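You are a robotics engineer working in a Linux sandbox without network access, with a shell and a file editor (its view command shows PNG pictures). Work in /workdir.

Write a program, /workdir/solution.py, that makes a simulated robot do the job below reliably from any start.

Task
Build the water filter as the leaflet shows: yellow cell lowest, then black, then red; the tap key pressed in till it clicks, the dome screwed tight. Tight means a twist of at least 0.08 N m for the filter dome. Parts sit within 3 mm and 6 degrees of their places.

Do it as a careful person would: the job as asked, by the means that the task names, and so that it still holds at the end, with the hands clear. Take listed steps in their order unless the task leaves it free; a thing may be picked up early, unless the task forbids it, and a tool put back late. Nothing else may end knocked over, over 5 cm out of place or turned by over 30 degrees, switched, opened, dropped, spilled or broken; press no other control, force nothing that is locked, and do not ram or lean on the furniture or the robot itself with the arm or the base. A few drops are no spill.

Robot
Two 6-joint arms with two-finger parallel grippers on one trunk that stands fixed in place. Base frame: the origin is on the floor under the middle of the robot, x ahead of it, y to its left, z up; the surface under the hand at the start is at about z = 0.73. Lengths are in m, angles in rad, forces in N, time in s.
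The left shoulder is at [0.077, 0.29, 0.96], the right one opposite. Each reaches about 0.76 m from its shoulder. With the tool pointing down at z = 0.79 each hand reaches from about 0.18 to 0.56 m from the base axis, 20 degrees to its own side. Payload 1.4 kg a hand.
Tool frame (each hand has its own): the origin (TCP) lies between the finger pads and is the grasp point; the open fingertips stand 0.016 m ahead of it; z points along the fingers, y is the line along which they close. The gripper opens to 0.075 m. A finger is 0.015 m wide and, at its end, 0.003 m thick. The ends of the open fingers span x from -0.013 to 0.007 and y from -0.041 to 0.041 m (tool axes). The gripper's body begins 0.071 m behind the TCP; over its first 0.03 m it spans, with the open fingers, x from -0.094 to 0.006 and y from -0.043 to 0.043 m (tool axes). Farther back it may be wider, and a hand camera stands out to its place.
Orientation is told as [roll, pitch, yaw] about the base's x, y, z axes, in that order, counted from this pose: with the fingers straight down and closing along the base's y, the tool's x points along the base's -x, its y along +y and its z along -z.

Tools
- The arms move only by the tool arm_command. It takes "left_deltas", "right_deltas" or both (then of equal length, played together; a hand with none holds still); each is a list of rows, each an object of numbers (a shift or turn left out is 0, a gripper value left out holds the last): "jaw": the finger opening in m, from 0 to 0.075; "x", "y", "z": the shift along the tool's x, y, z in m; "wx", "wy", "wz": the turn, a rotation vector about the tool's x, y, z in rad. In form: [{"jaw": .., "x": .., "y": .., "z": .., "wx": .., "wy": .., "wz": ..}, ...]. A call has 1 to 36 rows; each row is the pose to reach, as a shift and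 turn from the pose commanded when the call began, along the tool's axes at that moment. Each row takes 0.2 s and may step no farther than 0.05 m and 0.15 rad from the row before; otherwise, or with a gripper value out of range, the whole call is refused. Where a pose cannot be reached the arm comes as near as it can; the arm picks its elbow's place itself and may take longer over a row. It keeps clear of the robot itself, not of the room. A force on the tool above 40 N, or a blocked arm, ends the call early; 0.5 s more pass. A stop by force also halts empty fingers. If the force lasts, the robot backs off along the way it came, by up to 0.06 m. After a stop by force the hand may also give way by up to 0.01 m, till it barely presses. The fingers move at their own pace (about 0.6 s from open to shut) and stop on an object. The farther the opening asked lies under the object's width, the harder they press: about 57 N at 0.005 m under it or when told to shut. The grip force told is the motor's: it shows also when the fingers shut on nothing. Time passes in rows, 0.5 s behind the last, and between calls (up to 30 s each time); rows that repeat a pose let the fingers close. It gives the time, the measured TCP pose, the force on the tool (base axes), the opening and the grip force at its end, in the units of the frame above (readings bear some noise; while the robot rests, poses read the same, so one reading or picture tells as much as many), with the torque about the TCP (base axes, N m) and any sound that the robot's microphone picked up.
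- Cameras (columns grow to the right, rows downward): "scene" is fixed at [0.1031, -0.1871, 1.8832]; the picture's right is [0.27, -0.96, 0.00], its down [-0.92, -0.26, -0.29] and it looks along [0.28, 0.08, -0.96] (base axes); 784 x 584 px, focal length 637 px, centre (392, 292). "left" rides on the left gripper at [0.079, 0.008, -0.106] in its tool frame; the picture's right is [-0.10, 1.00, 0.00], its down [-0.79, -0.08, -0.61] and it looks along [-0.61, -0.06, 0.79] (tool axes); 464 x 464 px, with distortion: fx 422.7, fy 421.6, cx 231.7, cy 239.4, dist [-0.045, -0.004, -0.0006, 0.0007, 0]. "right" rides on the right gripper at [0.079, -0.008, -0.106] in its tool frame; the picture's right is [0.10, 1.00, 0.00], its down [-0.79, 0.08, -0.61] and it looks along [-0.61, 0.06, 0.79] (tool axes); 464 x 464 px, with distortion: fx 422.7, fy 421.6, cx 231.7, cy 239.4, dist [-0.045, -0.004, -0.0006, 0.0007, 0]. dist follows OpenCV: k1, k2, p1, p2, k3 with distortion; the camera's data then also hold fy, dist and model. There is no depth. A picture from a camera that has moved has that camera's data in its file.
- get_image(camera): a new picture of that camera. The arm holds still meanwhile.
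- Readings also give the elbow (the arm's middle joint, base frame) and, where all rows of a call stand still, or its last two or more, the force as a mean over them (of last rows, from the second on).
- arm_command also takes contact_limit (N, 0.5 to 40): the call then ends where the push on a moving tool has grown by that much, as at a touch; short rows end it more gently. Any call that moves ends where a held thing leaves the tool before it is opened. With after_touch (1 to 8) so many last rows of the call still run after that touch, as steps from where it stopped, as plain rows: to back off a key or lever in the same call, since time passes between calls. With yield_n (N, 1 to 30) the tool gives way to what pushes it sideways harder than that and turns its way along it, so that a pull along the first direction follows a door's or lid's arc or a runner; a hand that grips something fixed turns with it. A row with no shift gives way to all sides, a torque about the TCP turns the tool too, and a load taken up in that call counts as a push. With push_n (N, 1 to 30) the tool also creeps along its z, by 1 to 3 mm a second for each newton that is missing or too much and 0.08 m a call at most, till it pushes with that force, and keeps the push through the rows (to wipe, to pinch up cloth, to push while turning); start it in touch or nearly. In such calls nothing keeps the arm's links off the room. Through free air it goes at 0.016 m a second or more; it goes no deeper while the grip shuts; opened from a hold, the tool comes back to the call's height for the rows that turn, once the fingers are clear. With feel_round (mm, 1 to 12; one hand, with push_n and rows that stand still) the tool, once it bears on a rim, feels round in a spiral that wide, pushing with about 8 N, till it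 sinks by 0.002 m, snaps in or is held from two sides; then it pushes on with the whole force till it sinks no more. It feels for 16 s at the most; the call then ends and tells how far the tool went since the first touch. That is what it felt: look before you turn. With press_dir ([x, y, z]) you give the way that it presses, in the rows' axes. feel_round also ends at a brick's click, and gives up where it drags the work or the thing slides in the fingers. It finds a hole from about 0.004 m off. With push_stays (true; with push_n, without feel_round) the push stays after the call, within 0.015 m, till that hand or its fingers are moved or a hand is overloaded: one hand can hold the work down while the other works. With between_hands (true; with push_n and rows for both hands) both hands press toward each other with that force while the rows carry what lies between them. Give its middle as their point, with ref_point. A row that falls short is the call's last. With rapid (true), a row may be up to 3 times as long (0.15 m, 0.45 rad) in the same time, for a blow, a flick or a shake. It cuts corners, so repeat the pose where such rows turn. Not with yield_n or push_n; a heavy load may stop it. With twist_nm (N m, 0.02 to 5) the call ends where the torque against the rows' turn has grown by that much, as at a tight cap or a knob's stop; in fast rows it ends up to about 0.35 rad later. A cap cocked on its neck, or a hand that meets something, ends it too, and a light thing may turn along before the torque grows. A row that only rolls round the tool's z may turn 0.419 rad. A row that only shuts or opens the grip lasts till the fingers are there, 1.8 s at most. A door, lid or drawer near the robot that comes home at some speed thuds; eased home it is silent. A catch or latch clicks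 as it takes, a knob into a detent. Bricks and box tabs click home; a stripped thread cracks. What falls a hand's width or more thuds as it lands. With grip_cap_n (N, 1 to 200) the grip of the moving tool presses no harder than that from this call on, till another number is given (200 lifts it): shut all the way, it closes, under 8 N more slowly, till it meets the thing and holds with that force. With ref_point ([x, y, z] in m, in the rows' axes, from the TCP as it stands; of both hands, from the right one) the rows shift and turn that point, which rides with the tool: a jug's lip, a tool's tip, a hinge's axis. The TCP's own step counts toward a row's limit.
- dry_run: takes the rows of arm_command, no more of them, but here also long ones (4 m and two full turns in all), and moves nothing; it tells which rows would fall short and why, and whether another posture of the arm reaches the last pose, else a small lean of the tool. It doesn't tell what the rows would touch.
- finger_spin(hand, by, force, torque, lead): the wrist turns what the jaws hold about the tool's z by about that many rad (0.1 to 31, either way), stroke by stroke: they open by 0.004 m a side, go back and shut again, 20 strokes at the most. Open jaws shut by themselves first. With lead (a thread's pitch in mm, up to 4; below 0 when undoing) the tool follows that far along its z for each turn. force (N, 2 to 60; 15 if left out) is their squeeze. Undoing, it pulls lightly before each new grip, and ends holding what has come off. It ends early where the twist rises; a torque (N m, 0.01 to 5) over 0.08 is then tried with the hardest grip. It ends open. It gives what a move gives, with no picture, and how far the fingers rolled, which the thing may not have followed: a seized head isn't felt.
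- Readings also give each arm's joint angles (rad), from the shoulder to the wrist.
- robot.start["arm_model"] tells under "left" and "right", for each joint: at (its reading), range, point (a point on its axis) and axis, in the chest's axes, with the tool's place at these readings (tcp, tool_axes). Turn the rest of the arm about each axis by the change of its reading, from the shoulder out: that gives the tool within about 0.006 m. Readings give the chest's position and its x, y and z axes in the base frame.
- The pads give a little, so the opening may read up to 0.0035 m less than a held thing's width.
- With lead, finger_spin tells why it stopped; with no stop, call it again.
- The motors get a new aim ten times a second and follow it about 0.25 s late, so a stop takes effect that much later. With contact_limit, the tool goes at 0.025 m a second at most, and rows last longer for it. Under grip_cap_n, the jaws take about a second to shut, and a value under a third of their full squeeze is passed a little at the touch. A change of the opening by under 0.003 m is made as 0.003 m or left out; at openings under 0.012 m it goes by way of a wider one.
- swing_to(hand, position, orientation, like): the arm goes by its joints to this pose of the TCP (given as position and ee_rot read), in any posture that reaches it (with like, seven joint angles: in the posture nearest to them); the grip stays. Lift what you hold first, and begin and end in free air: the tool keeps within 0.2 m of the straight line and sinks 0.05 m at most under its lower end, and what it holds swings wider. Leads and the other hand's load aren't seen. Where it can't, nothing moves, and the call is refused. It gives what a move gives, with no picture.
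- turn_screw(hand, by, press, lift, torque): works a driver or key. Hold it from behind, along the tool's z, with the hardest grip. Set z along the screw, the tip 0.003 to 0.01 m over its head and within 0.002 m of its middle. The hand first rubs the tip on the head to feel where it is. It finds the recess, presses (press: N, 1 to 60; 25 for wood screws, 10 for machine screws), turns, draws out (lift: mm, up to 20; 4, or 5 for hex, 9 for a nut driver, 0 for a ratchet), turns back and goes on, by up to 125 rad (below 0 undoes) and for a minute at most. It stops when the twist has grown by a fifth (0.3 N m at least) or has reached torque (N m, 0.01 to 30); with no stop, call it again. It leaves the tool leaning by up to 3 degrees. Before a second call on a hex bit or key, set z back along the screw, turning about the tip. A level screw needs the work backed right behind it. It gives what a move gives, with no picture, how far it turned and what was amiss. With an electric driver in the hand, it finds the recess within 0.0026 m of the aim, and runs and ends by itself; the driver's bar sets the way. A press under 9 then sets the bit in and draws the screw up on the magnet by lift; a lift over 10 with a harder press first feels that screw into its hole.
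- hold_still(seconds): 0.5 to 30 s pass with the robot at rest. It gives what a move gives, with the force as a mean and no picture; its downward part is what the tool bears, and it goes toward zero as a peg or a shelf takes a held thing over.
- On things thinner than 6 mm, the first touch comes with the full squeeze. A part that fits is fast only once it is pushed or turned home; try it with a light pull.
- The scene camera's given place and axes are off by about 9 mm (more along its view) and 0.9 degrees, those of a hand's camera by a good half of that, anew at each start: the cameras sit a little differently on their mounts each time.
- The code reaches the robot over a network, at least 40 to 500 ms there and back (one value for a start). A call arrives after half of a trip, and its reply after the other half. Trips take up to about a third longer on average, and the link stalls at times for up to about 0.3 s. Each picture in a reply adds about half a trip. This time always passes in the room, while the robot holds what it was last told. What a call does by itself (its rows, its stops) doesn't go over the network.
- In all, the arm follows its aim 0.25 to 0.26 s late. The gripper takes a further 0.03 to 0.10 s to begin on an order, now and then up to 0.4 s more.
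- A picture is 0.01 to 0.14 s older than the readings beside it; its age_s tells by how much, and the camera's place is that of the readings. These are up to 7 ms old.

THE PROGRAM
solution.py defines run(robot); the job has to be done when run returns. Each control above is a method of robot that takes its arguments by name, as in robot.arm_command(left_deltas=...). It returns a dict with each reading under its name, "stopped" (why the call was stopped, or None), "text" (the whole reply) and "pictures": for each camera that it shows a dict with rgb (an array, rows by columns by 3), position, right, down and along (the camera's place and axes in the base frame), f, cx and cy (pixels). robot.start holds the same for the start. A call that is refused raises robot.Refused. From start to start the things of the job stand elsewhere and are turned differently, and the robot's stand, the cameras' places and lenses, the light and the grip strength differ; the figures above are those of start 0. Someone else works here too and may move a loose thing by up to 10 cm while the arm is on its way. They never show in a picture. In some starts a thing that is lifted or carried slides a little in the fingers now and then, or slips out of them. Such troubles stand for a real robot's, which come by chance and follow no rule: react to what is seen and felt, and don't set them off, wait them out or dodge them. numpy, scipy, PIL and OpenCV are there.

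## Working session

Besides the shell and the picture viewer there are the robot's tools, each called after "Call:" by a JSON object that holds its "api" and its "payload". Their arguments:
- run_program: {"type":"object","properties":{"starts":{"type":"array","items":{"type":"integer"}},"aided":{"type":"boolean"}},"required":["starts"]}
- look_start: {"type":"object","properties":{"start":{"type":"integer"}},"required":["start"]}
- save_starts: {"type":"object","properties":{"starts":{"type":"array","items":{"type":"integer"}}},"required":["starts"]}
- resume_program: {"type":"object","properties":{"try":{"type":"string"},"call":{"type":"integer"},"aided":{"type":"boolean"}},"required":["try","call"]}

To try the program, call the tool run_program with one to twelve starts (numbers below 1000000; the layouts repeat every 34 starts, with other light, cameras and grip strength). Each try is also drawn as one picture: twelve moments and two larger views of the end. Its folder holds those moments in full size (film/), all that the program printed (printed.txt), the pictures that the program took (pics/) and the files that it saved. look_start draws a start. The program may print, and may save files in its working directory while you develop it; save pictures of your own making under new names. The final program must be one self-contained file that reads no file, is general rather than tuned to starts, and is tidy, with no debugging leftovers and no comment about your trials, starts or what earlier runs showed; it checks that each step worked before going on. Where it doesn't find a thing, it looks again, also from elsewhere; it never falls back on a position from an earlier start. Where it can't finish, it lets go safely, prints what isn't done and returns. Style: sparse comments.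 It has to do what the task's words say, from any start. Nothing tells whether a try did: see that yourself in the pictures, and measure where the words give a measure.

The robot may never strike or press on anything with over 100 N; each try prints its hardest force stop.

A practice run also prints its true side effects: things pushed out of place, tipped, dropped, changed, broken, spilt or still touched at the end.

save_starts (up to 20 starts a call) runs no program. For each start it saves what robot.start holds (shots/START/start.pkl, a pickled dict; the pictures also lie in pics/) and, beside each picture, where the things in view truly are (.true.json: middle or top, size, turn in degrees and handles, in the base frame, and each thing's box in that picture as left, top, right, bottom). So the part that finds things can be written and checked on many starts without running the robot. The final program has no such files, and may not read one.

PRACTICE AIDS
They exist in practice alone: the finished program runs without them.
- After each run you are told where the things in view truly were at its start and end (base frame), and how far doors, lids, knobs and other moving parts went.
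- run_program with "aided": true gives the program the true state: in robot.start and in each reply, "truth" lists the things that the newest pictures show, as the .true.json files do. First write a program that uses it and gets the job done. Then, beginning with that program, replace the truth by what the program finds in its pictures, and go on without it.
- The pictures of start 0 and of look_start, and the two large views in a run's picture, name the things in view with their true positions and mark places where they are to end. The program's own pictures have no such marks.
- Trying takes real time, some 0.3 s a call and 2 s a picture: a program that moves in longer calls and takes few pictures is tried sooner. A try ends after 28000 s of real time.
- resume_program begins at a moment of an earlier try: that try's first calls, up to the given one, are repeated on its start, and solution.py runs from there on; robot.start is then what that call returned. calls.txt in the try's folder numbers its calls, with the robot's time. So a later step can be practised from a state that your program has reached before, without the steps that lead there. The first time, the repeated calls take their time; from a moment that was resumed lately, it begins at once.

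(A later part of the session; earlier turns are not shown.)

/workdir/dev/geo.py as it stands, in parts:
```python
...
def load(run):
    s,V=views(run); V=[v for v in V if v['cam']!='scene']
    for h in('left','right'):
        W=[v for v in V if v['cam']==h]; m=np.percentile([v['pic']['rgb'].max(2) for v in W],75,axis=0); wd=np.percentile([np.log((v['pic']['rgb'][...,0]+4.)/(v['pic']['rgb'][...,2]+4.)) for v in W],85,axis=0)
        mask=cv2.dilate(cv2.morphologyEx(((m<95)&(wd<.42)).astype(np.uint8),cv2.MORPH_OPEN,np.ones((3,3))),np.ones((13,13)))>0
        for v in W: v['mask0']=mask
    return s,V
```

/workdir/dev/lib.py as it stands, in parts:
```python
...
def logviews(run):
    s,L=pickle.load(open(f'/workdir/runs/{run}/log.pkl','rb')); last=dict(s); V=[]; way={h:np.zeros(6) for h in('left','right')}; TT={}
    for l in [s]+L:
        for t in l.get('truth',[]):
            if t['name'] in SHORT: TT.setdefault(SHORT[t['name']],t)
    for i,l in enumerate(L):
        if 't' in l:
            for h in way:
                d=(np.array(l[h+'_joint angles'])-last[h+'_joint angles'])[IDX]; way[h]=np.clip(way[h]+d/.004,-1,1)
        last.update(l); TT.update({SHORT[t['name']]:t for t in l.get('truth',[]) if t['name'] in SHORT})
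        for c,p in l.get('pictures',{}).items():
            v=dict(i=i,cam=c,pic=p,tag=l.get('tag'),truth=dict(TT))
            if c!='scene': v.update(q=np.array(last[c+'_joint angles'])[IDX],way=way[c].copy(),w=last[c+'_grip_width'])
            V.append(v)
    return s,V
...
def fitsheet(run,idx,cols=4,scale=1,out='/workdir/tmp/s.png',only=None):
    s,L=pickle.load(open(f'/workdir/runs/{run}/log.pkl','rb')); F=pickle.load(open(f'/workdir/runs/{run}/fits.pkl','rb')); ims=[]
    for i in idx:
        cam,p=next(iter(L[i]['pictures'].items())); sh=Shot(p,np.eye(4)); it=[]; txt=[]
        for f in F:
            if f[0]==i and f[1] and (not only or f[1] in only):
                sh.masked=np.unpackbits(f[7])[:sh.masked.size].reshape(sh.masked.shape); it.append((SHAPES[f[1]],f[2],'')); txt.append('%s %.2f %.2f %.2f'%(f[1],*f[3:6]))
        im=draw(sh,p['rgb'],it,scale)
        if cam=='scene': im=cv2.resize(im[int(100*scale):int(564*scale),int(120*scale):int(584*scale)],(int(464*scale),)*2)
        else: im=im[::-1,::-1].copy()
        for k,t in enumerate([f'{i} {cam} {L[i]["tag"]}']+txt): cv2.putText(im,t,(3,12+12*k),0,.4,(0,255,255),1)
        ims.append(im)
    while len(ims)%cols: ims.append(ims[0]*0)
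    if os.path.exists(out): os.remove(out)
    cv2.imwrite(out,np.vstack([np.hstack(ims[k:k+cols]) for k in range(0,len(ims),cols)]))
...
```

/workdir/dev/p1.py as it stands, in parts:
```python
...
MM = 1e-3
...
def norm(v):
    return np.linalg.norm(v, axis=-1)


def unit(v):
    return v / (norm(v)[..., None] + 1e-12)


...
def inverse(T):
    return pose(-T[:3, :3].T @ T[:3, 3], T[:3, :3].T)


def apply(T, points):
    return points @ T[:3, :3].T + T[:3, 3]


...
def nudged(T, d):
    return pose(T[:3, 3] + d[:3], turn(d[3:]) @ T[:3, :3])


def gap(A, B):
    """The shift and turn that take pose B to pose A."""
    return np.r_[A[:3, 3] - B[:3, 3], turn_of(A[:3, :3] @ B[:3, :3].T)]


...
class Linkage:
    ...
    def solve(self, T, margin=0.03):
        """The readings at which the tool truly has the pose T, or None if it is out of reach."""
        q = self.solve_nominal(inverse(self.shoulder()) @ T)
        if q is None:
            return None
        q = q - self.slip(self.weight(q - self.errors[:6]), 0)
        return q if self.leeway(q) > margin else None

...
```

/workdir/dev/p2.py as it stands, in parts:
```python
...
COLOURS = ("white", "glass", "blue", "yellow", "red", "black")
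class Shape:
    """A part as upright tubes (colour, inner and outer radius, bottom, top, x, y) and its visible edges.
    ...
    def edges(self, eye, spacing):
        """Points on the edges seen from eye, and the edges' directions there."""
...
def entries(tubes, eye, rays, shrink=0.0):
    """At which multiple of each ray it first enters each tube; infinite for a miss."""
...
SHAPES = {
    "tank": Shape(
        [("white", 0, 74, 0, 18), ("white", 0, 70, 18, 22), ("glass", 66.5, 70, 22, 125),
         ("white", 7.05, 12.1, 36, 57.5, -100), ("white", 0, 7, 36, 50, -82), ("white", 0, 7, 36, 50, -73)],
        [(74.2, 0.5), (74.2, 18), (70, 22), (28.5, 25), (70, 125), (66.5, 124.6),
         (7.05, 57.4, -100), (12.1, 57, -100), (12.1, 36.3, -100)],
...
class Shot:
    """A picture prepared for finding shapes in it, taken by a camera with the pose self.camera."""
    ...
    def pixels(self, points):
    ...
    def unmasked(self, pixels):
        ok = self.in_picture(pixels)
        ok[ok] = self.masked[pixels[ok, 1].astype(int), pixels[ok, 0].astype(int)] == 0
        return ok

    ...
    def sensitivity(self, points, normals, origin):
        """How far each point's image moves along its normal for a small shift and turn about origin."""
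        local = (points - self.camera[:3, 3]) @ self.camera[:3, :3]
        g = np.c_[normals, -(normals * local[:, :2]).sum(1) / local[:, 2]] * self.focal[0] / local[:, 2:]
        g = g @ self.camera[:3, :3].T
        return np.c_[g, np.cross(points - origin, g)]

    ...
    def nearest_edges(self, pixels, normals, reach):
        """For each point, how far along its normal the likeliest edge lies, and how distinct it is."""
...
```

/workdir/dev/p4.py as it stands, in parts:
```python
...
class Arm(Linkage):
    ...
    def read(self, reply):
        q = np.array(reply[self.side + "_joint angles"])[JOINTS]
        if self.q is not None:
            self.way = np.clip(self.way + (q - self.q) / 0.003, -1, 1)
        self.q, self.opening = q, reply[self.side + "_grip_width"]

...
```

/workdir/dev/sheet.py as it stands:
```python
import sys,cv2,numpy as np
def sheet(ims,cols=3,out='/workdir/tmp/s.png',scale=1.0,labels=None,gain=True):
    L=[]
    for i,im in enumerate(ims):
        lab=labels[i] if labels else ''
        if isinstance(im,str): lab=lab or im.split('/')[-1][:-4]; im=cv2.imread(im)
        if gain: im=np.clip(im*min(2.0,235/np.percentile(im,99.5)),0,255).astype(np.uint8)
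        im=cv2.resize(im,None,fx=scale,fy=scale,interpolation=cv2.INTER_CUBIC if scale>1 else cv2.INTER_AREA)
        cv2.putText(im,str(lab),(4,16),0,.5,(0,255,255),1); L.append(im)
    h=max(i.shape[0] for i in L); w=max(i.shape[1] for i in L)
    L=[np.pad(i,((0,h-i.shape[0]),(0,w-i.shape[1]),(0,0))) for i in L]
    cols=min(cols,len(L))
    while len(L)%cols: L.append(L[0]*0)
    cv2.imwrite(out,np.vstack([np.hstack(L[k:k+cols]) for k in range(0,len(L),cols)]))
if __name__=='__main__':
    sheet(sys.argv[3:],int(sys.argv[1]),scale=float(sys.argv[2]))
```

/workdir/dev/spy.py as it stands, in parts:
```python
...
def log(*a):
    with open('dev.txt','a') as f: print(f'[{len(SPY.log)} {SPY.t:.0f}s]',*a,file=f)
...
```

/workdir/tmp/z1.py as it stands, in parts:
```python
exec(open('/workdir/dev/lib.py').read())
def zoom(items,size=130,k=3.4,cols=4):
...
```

View /workdir/tmp/s.png

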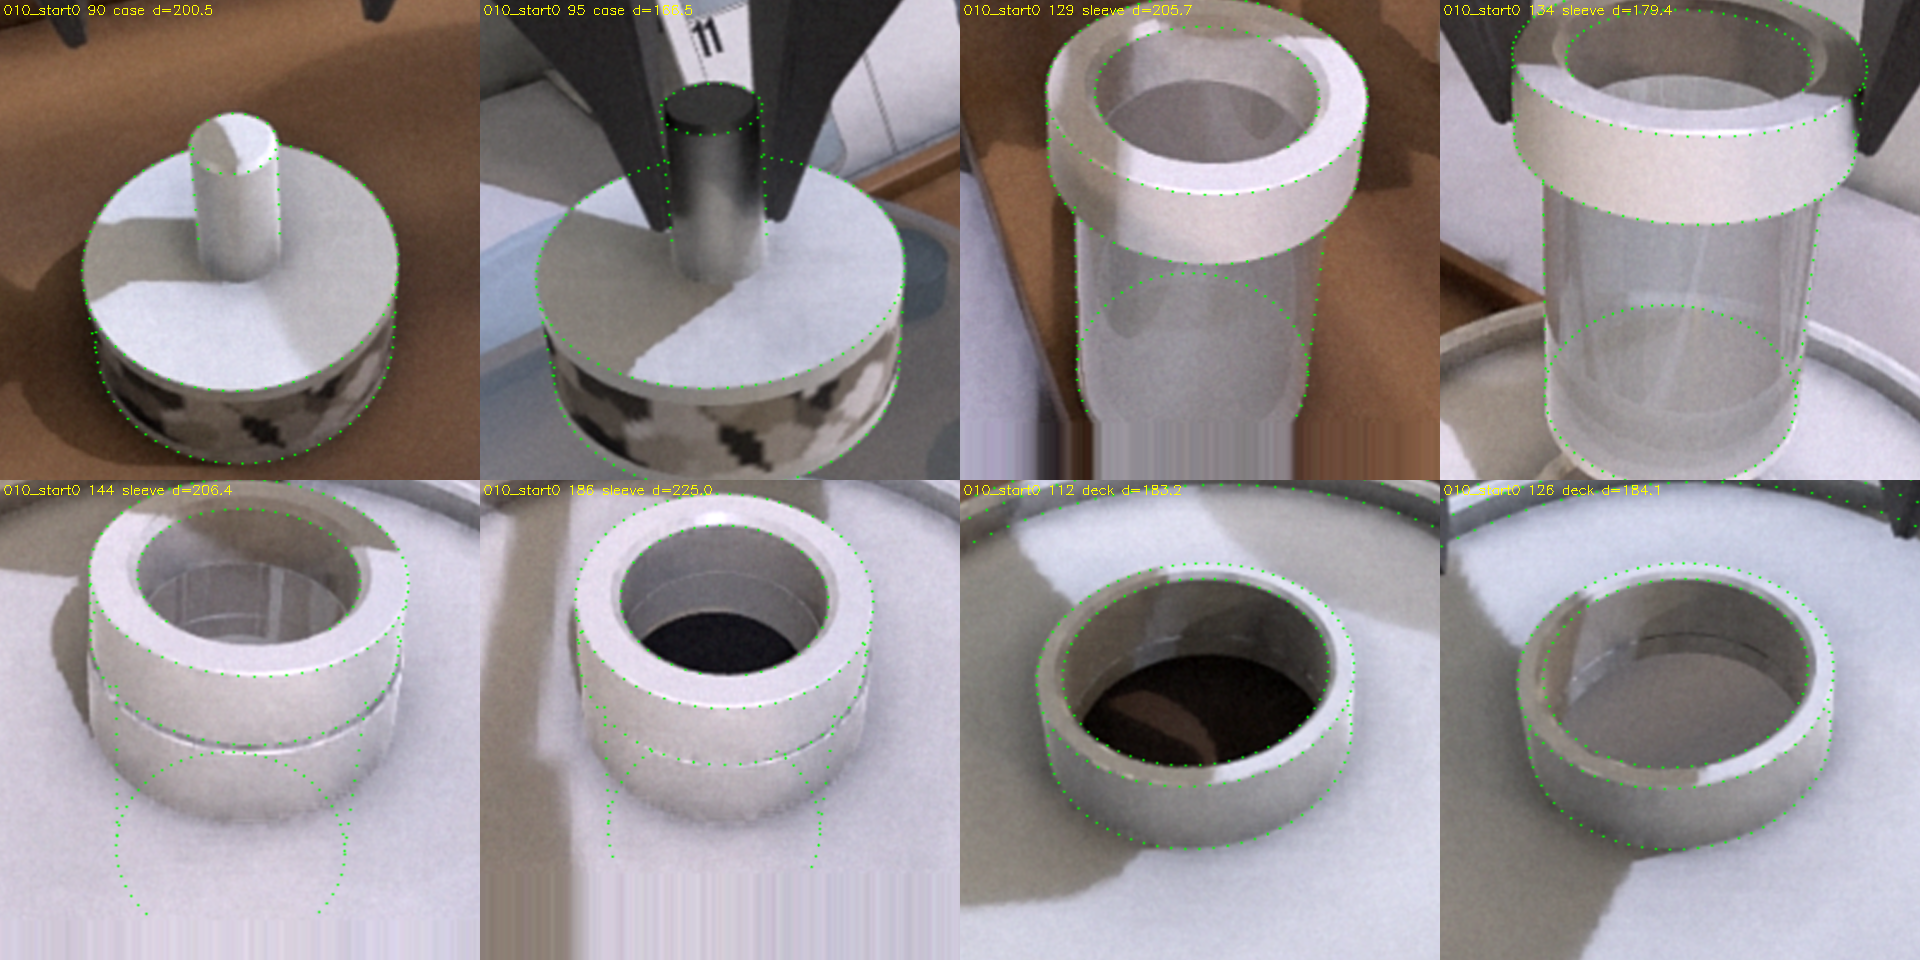

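```bash
cd /workdir && cat > dev/refit.py <<'E'
# refit.py name run-prefixes : refines a shape's edge parameters over logged views
exec(open('/workdir/dev/lib.py').read())
def pad(t,b,m,c,e,zb,zm):
    half=[(b,zb),(m,zm),(c,38.6),(e,39.8)]
    return [[(x,-y,z) for y,z in half]+[(x,y,z) for y,z in half[::-1]] for x in(-t,t)]
def S(n): return [(COLOURS[c],*t) for c,t in zip(SHAPES[n].colours,SHAPES[n].tubes*1e3)]
M={
'key':(dict(t=(4.2,1),b=(12,1),m=(14.9,.1),c=(14.2,1),e=(11.5,1),zb=(20.3,1),zm=(35.5,1),rt=(6.4,1),zt=(.3,.3),rc=(10.5,.1),z1=(16.2,1),z2=(19.8,1),rs=(6.7,1)),
  lambda t,b,m,c,e,zb,zm,rt,zt,rc,z1,z2,rs:Shape(S('key'),[(rt,zt),(rc,z1),(rc,z2)],[(rs,1,rs,15)],pad(t,b,m,c,e,zb,zm))),
'cell':(dict(r=(16.5,.03),z0=(1.5,1),z1=(18.5,.03),rt=(15,1),zt=(20,1),rs=(16.5,1)),
  lambda r,z0,z1,rt,zt,rs:Shape([('yellow',0,15,0,20),('yellow',0,16.5,1.5,18.5)],[(r,z0),(r,z1),(rt,zt)],[(rs,2,rs,18)])),
'case':(dict(r=(27.2,.1),z=(20.7,.03),r0=(27,1),z0=(1.2,1),rt=(7,1),zt=(46,1),rs=(7,1),rb=(27,1)),
  lambda r,z,r0,z0,rt,zt,rs,rb:Shape(S('case'),[(r,z),(r0,z0),(rt,zt)],[(rs,23,rs,44),(rb,3,rb,17)])),
'sleeve':(dict(r=(24.5,.05),z=(64.9,.03),z1=(52.4,1),rb=(17.3,1),zb=(63.5,1),r0=(20.6,1),z0=(2.7,1),rs=(20.6,1),rm=(18.8,1),zm=(65,.3)),
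  lambda r,z,z1,rb,zb,r0,z0,rs,rm,zm:Shape([('white',18.8,24.5,52.4,65),('white',17.3,24.5,52.4,63.5),('glass',17.3,20.6,0,52.4)],[(r,z),(r,z1),(rb,zb),(r0,z0),(rm,zm)],[(rs,4,rs,50),(r,54,r,64)])),
'dome':(dict(r=(29,.05),z0=(.3,.03),r1=(29,1),z1=(20.7,1),rs=(29,1),rc=(29,1),zc=(37,1),h=(22,1)),
  lambda r,z0,r1,z1,rs,rc,zc,h:Shape(S('dome'),[(r,z0),(r1,z1)],[(rs,2,rs,36)],cap=(rc,zc,h))),
}
def rims(n,fix):
    R=SHAPES[n].rims*1e3; D=SHAPES[n].sides*1e3; P={}
    for i,(r,z,x) in enumerate(R): P[f'r{i}']=(r,.05 if i==fix else .7); P[f'z{i}']=(z,.03 if i==fix else .7)
    for i,d in enumerate(D): P[f's{i}']=(0,.7)
    if n=='tank': P['x']=(-100,.7)
    return P,lambda **p:Shape(S(n),[(p[f'r{i}'],p[f'z{i}'],p['x'] if x else 0) for i,(r,z,x) in enumerate(R)],[(a+p[f's{i}'],b,c+p[f's{i}'],d,p['x'] if x else 0) for i,(a,b,c,d,x) in enumerate(D)])
for n,f in(('deck',0),('tank',1),('ring',3),('lid',0)): M[n]=rims(n,f)
name=sys.argv[1]; P,make=M[name]; names=('yellow','red','black') if name=='cell' else (name,); V=[]
for run in sorted(os.listdir('runs')):
    if run[:3] in sys.argv[2:]:
        s,L=pickle.load(open(f'runs/{run}/log.pkl','rb'))
        for f in pickle.load(open(f'runs/{run}/fits.pkl','rb')):
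            if f[1] in names and f[3]>.55 and f[5]>.45 and norm(f[2][:3,3])<(.4 if SHAPES[f[1]].girth>.05 else .27) and (name not in('sleeve','case') or L[f[0]]['tag'] in('',name)):
                V.append((next(iter(L[f[0]]['pictures'].values())),f[2],f[7]))
V=[V[i] for i in np.random.default_rng(0).permutation(len(V))[:40]]; W=[]
for p,T,m in V:
    sh=Shot(p,np.eye(4)); sh.masked=np.unpackbits(m)[:sh.masked.size].reshape(sh.masked.shape); sh.colours=None; W.append([sh,T,T])
x0=np.array([v[0] for v in P.values()],float); sd=np.array([v[1] for v in P.values()]); x=x0.copy(); mk=lambda x:make(**dict(zip(P,x)))
for it in range(7):
    H=np.diag(sd**-2.); b=H@(x0-x); base=mk(x); alt=[mk(x+1e-3*e) for e in np.eye(len(x))]; R=[]; back=[]
    for w_ in W:
        sh,T,T0=w_; eye=inverse(T)[:3,3]; sp=norm(eye-base.middle)/423*3; pts,ways=base.edges(eye,sp); A=[a.edges(eye,sp)[0] for a in alt]
        if any(len(a)!=len(pts) for a in A): back.append(None); continue
        u=sh.pixels(apply(T,pts)); al=unit(sh.pixels(apply(T,pts+1e-4*ways))-u); nr=np.c_[-al[:,1],al[:,0]]
        ok=(entries(base.opaque,eye,pts-eye,.5*MM).min(1,initial=np.inf)>1)&sh.unmasked(u)
        miss,d=sh.nearest_edges(u[ok],nr[ok],3 if it<2 else 2); w=d/(1+(miss/(1 if it<3 else .6))**2)*min(1,60/ok.sum())*4
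        Jp=sh.sensitivity(apply(T,pts[ok]),nr[ok],T[:3,3]); Js=np.array([((sh.pixels(apply(T,a[ok]))-u[ok])*nr[ok]).sum(1)/1e-3 for a in A]).T
        pr=np.diag([1/.003**2]*3+[1/.03**2]*3); C=np.linalg.inv(Jp.T@(Jp*w[:,None])+pr); B=Jp.T@(Js*w[:,None]); g=Jp.T@(w*miss)-pr@gap(T,T0)
        H+=Js.T@(Js*w[:,None])-B.T@C@B; b+=Js.T@(w*miss)-B.T@C@g; back.append((C,B,g)); R.append(np.median(abs(miss[d>.5])))
    dx=np.linalg.solve(H,b); x+=dx
    for w_,k in zip(W,back):
        if k: w_[1]=nudged(w_[1],k[0]@(k[2]-k[1]@dx))
    if it in(0,6): print(name,len(W),'res %.3f'%np.median(R),end=' ')
print(' '.join(f'{k}={v:.2f}' for k,v in zip(P,x)),'| depth change %.1f'%np.median([(norm(w[1][:3,3])-norm(w[2][:3,3]))*1e3 for w in W]))
E
for n in key cell case sleeve dome deck tank ring lid; do python dev/refit.py $n 009 010; done
```

```text
key 30 res 0.573 key 30 res 0.289 t=3.79 b=12.68 m=15.05 c=14.11 e=11.25 zb=20.20 zm=35.81 rt=6.48 zt=0.53 rc=10.37 z1=16.05 z2=20.13 rs=6.87 | depth change -0.3
cell 40 res 0.501 cell 40 res 0.241 r=16.51 z0=1.24 z1=18.50 rt=14.75 zt=19.89 rs=16.46 | depth change 0.2
case 23 res 0.397 case 23 res 0.188 r=27.23 z=20.70 r0=27.37 z0=1.31 rt=7.11 zt=45.91 rs=7.07 rb=27.16 | depth change -0.0
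sleeve 21 res 0.398 sleeve 21 res 0.320 r=24.52 z=64.90 z1=52.48 rb=17.17 zb=63.71 r0=20.76 z0=2.80 rs=20.44 rm=18.78 zm=65.14 | depth change -0.5
dome 15 res 0.352 dome 15 res 0.263 r=29.01 z0=0.30 r1=29.17 z1=21.27 rs=28.95 rc=28.20 zc=37.17 h=21.95 | depth change 0.3
deck 40 res 0.319 deck 40 res 0.262 r0=75.20 z0=20.70 r1=71.18 z1=19.18 r2=75.24 z2=8.18 r3=71.34 z3=12.81 r4=25.12 z4=13.05 r5=21.10 z5=25.87 r6=25.09 z6=26.49 | depth change 0.2
tank 40 res 0.364 tank 40 res 0.304 r0=74.19 z0=0.30 r1=74.18 z1=18.00 r2=70.09 z2=22.16 r3=28.10 z3=25.53 r4=69.98 z4=125.08 r5=66.48 z5=124.75 r6=7.07 z6=57.43 r7=12.11 z7=57.92 r8=12.18 z8=36.08 s0=0.14 s1=0.04 x=-100.14 | depth change 0.3
ring 10 res 0.306 ring 10 res 0.253 r0=69.23 z0=0.04 r1=69.88 z1=84.51 r2=70.02 z2=67.91 r3=70.20 z3=77.70 s0=-0.04 | depth change -0.0
lid 10 res 0.167 lid 10 res 0.125 r0=73.50 z0=11.50 r1=12.80 z1=35.38 s0=-0.28 | depth change 0.0
```

```bash
cd /workdir && ls && ls dev runs && wc -l dev/*.py
```

```text
dev
pics
runs
shots
solution.py
start0
tmp
dev:
base0.py
build.py
e1.py
e2.py
e3.py
errm.py
fake.py
geo.py
lib.py
off.py
p1.py
p2.py
p3.py
p4.py
p5.py
p6.py
refit.py
sheet.py
show.py
spy.py
x1.py
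x2.py
x3.py
x4.py

runs:
003_start0
004_start0
004_start27
004_start9
005_start0
005_start21
005_start28
005_start7
006_start0
007_start0
008_start0
008_start7
009_start0
009_start21
009_start7
010_start0
010_start21
010_start7
   137 dev/base0.py
     4 dev/build.py
    20 dev/e1.py
    25 dev/e2.py
    22 dev/e3.py
    20 dev/errm.py
    19 dev/fake.py
   113 dev/geo.py
    60 dev/lib.py
    31 dev/off.py
   207 dev/p1.py
   401 dev/p2.py
   242 dev/p3.py
   234 dev/p4.py
    94 dev/p5.py
   226 dev/p6.py
    52 dev/refit.py
    16 dev/sheet.py
     4 dev/show.py
    43 dev/spy.py
    21 dev/x1.py
    26 dev/x2.py
    33 dev/x3.py
    84 dev/x4.py
  2134 total
```

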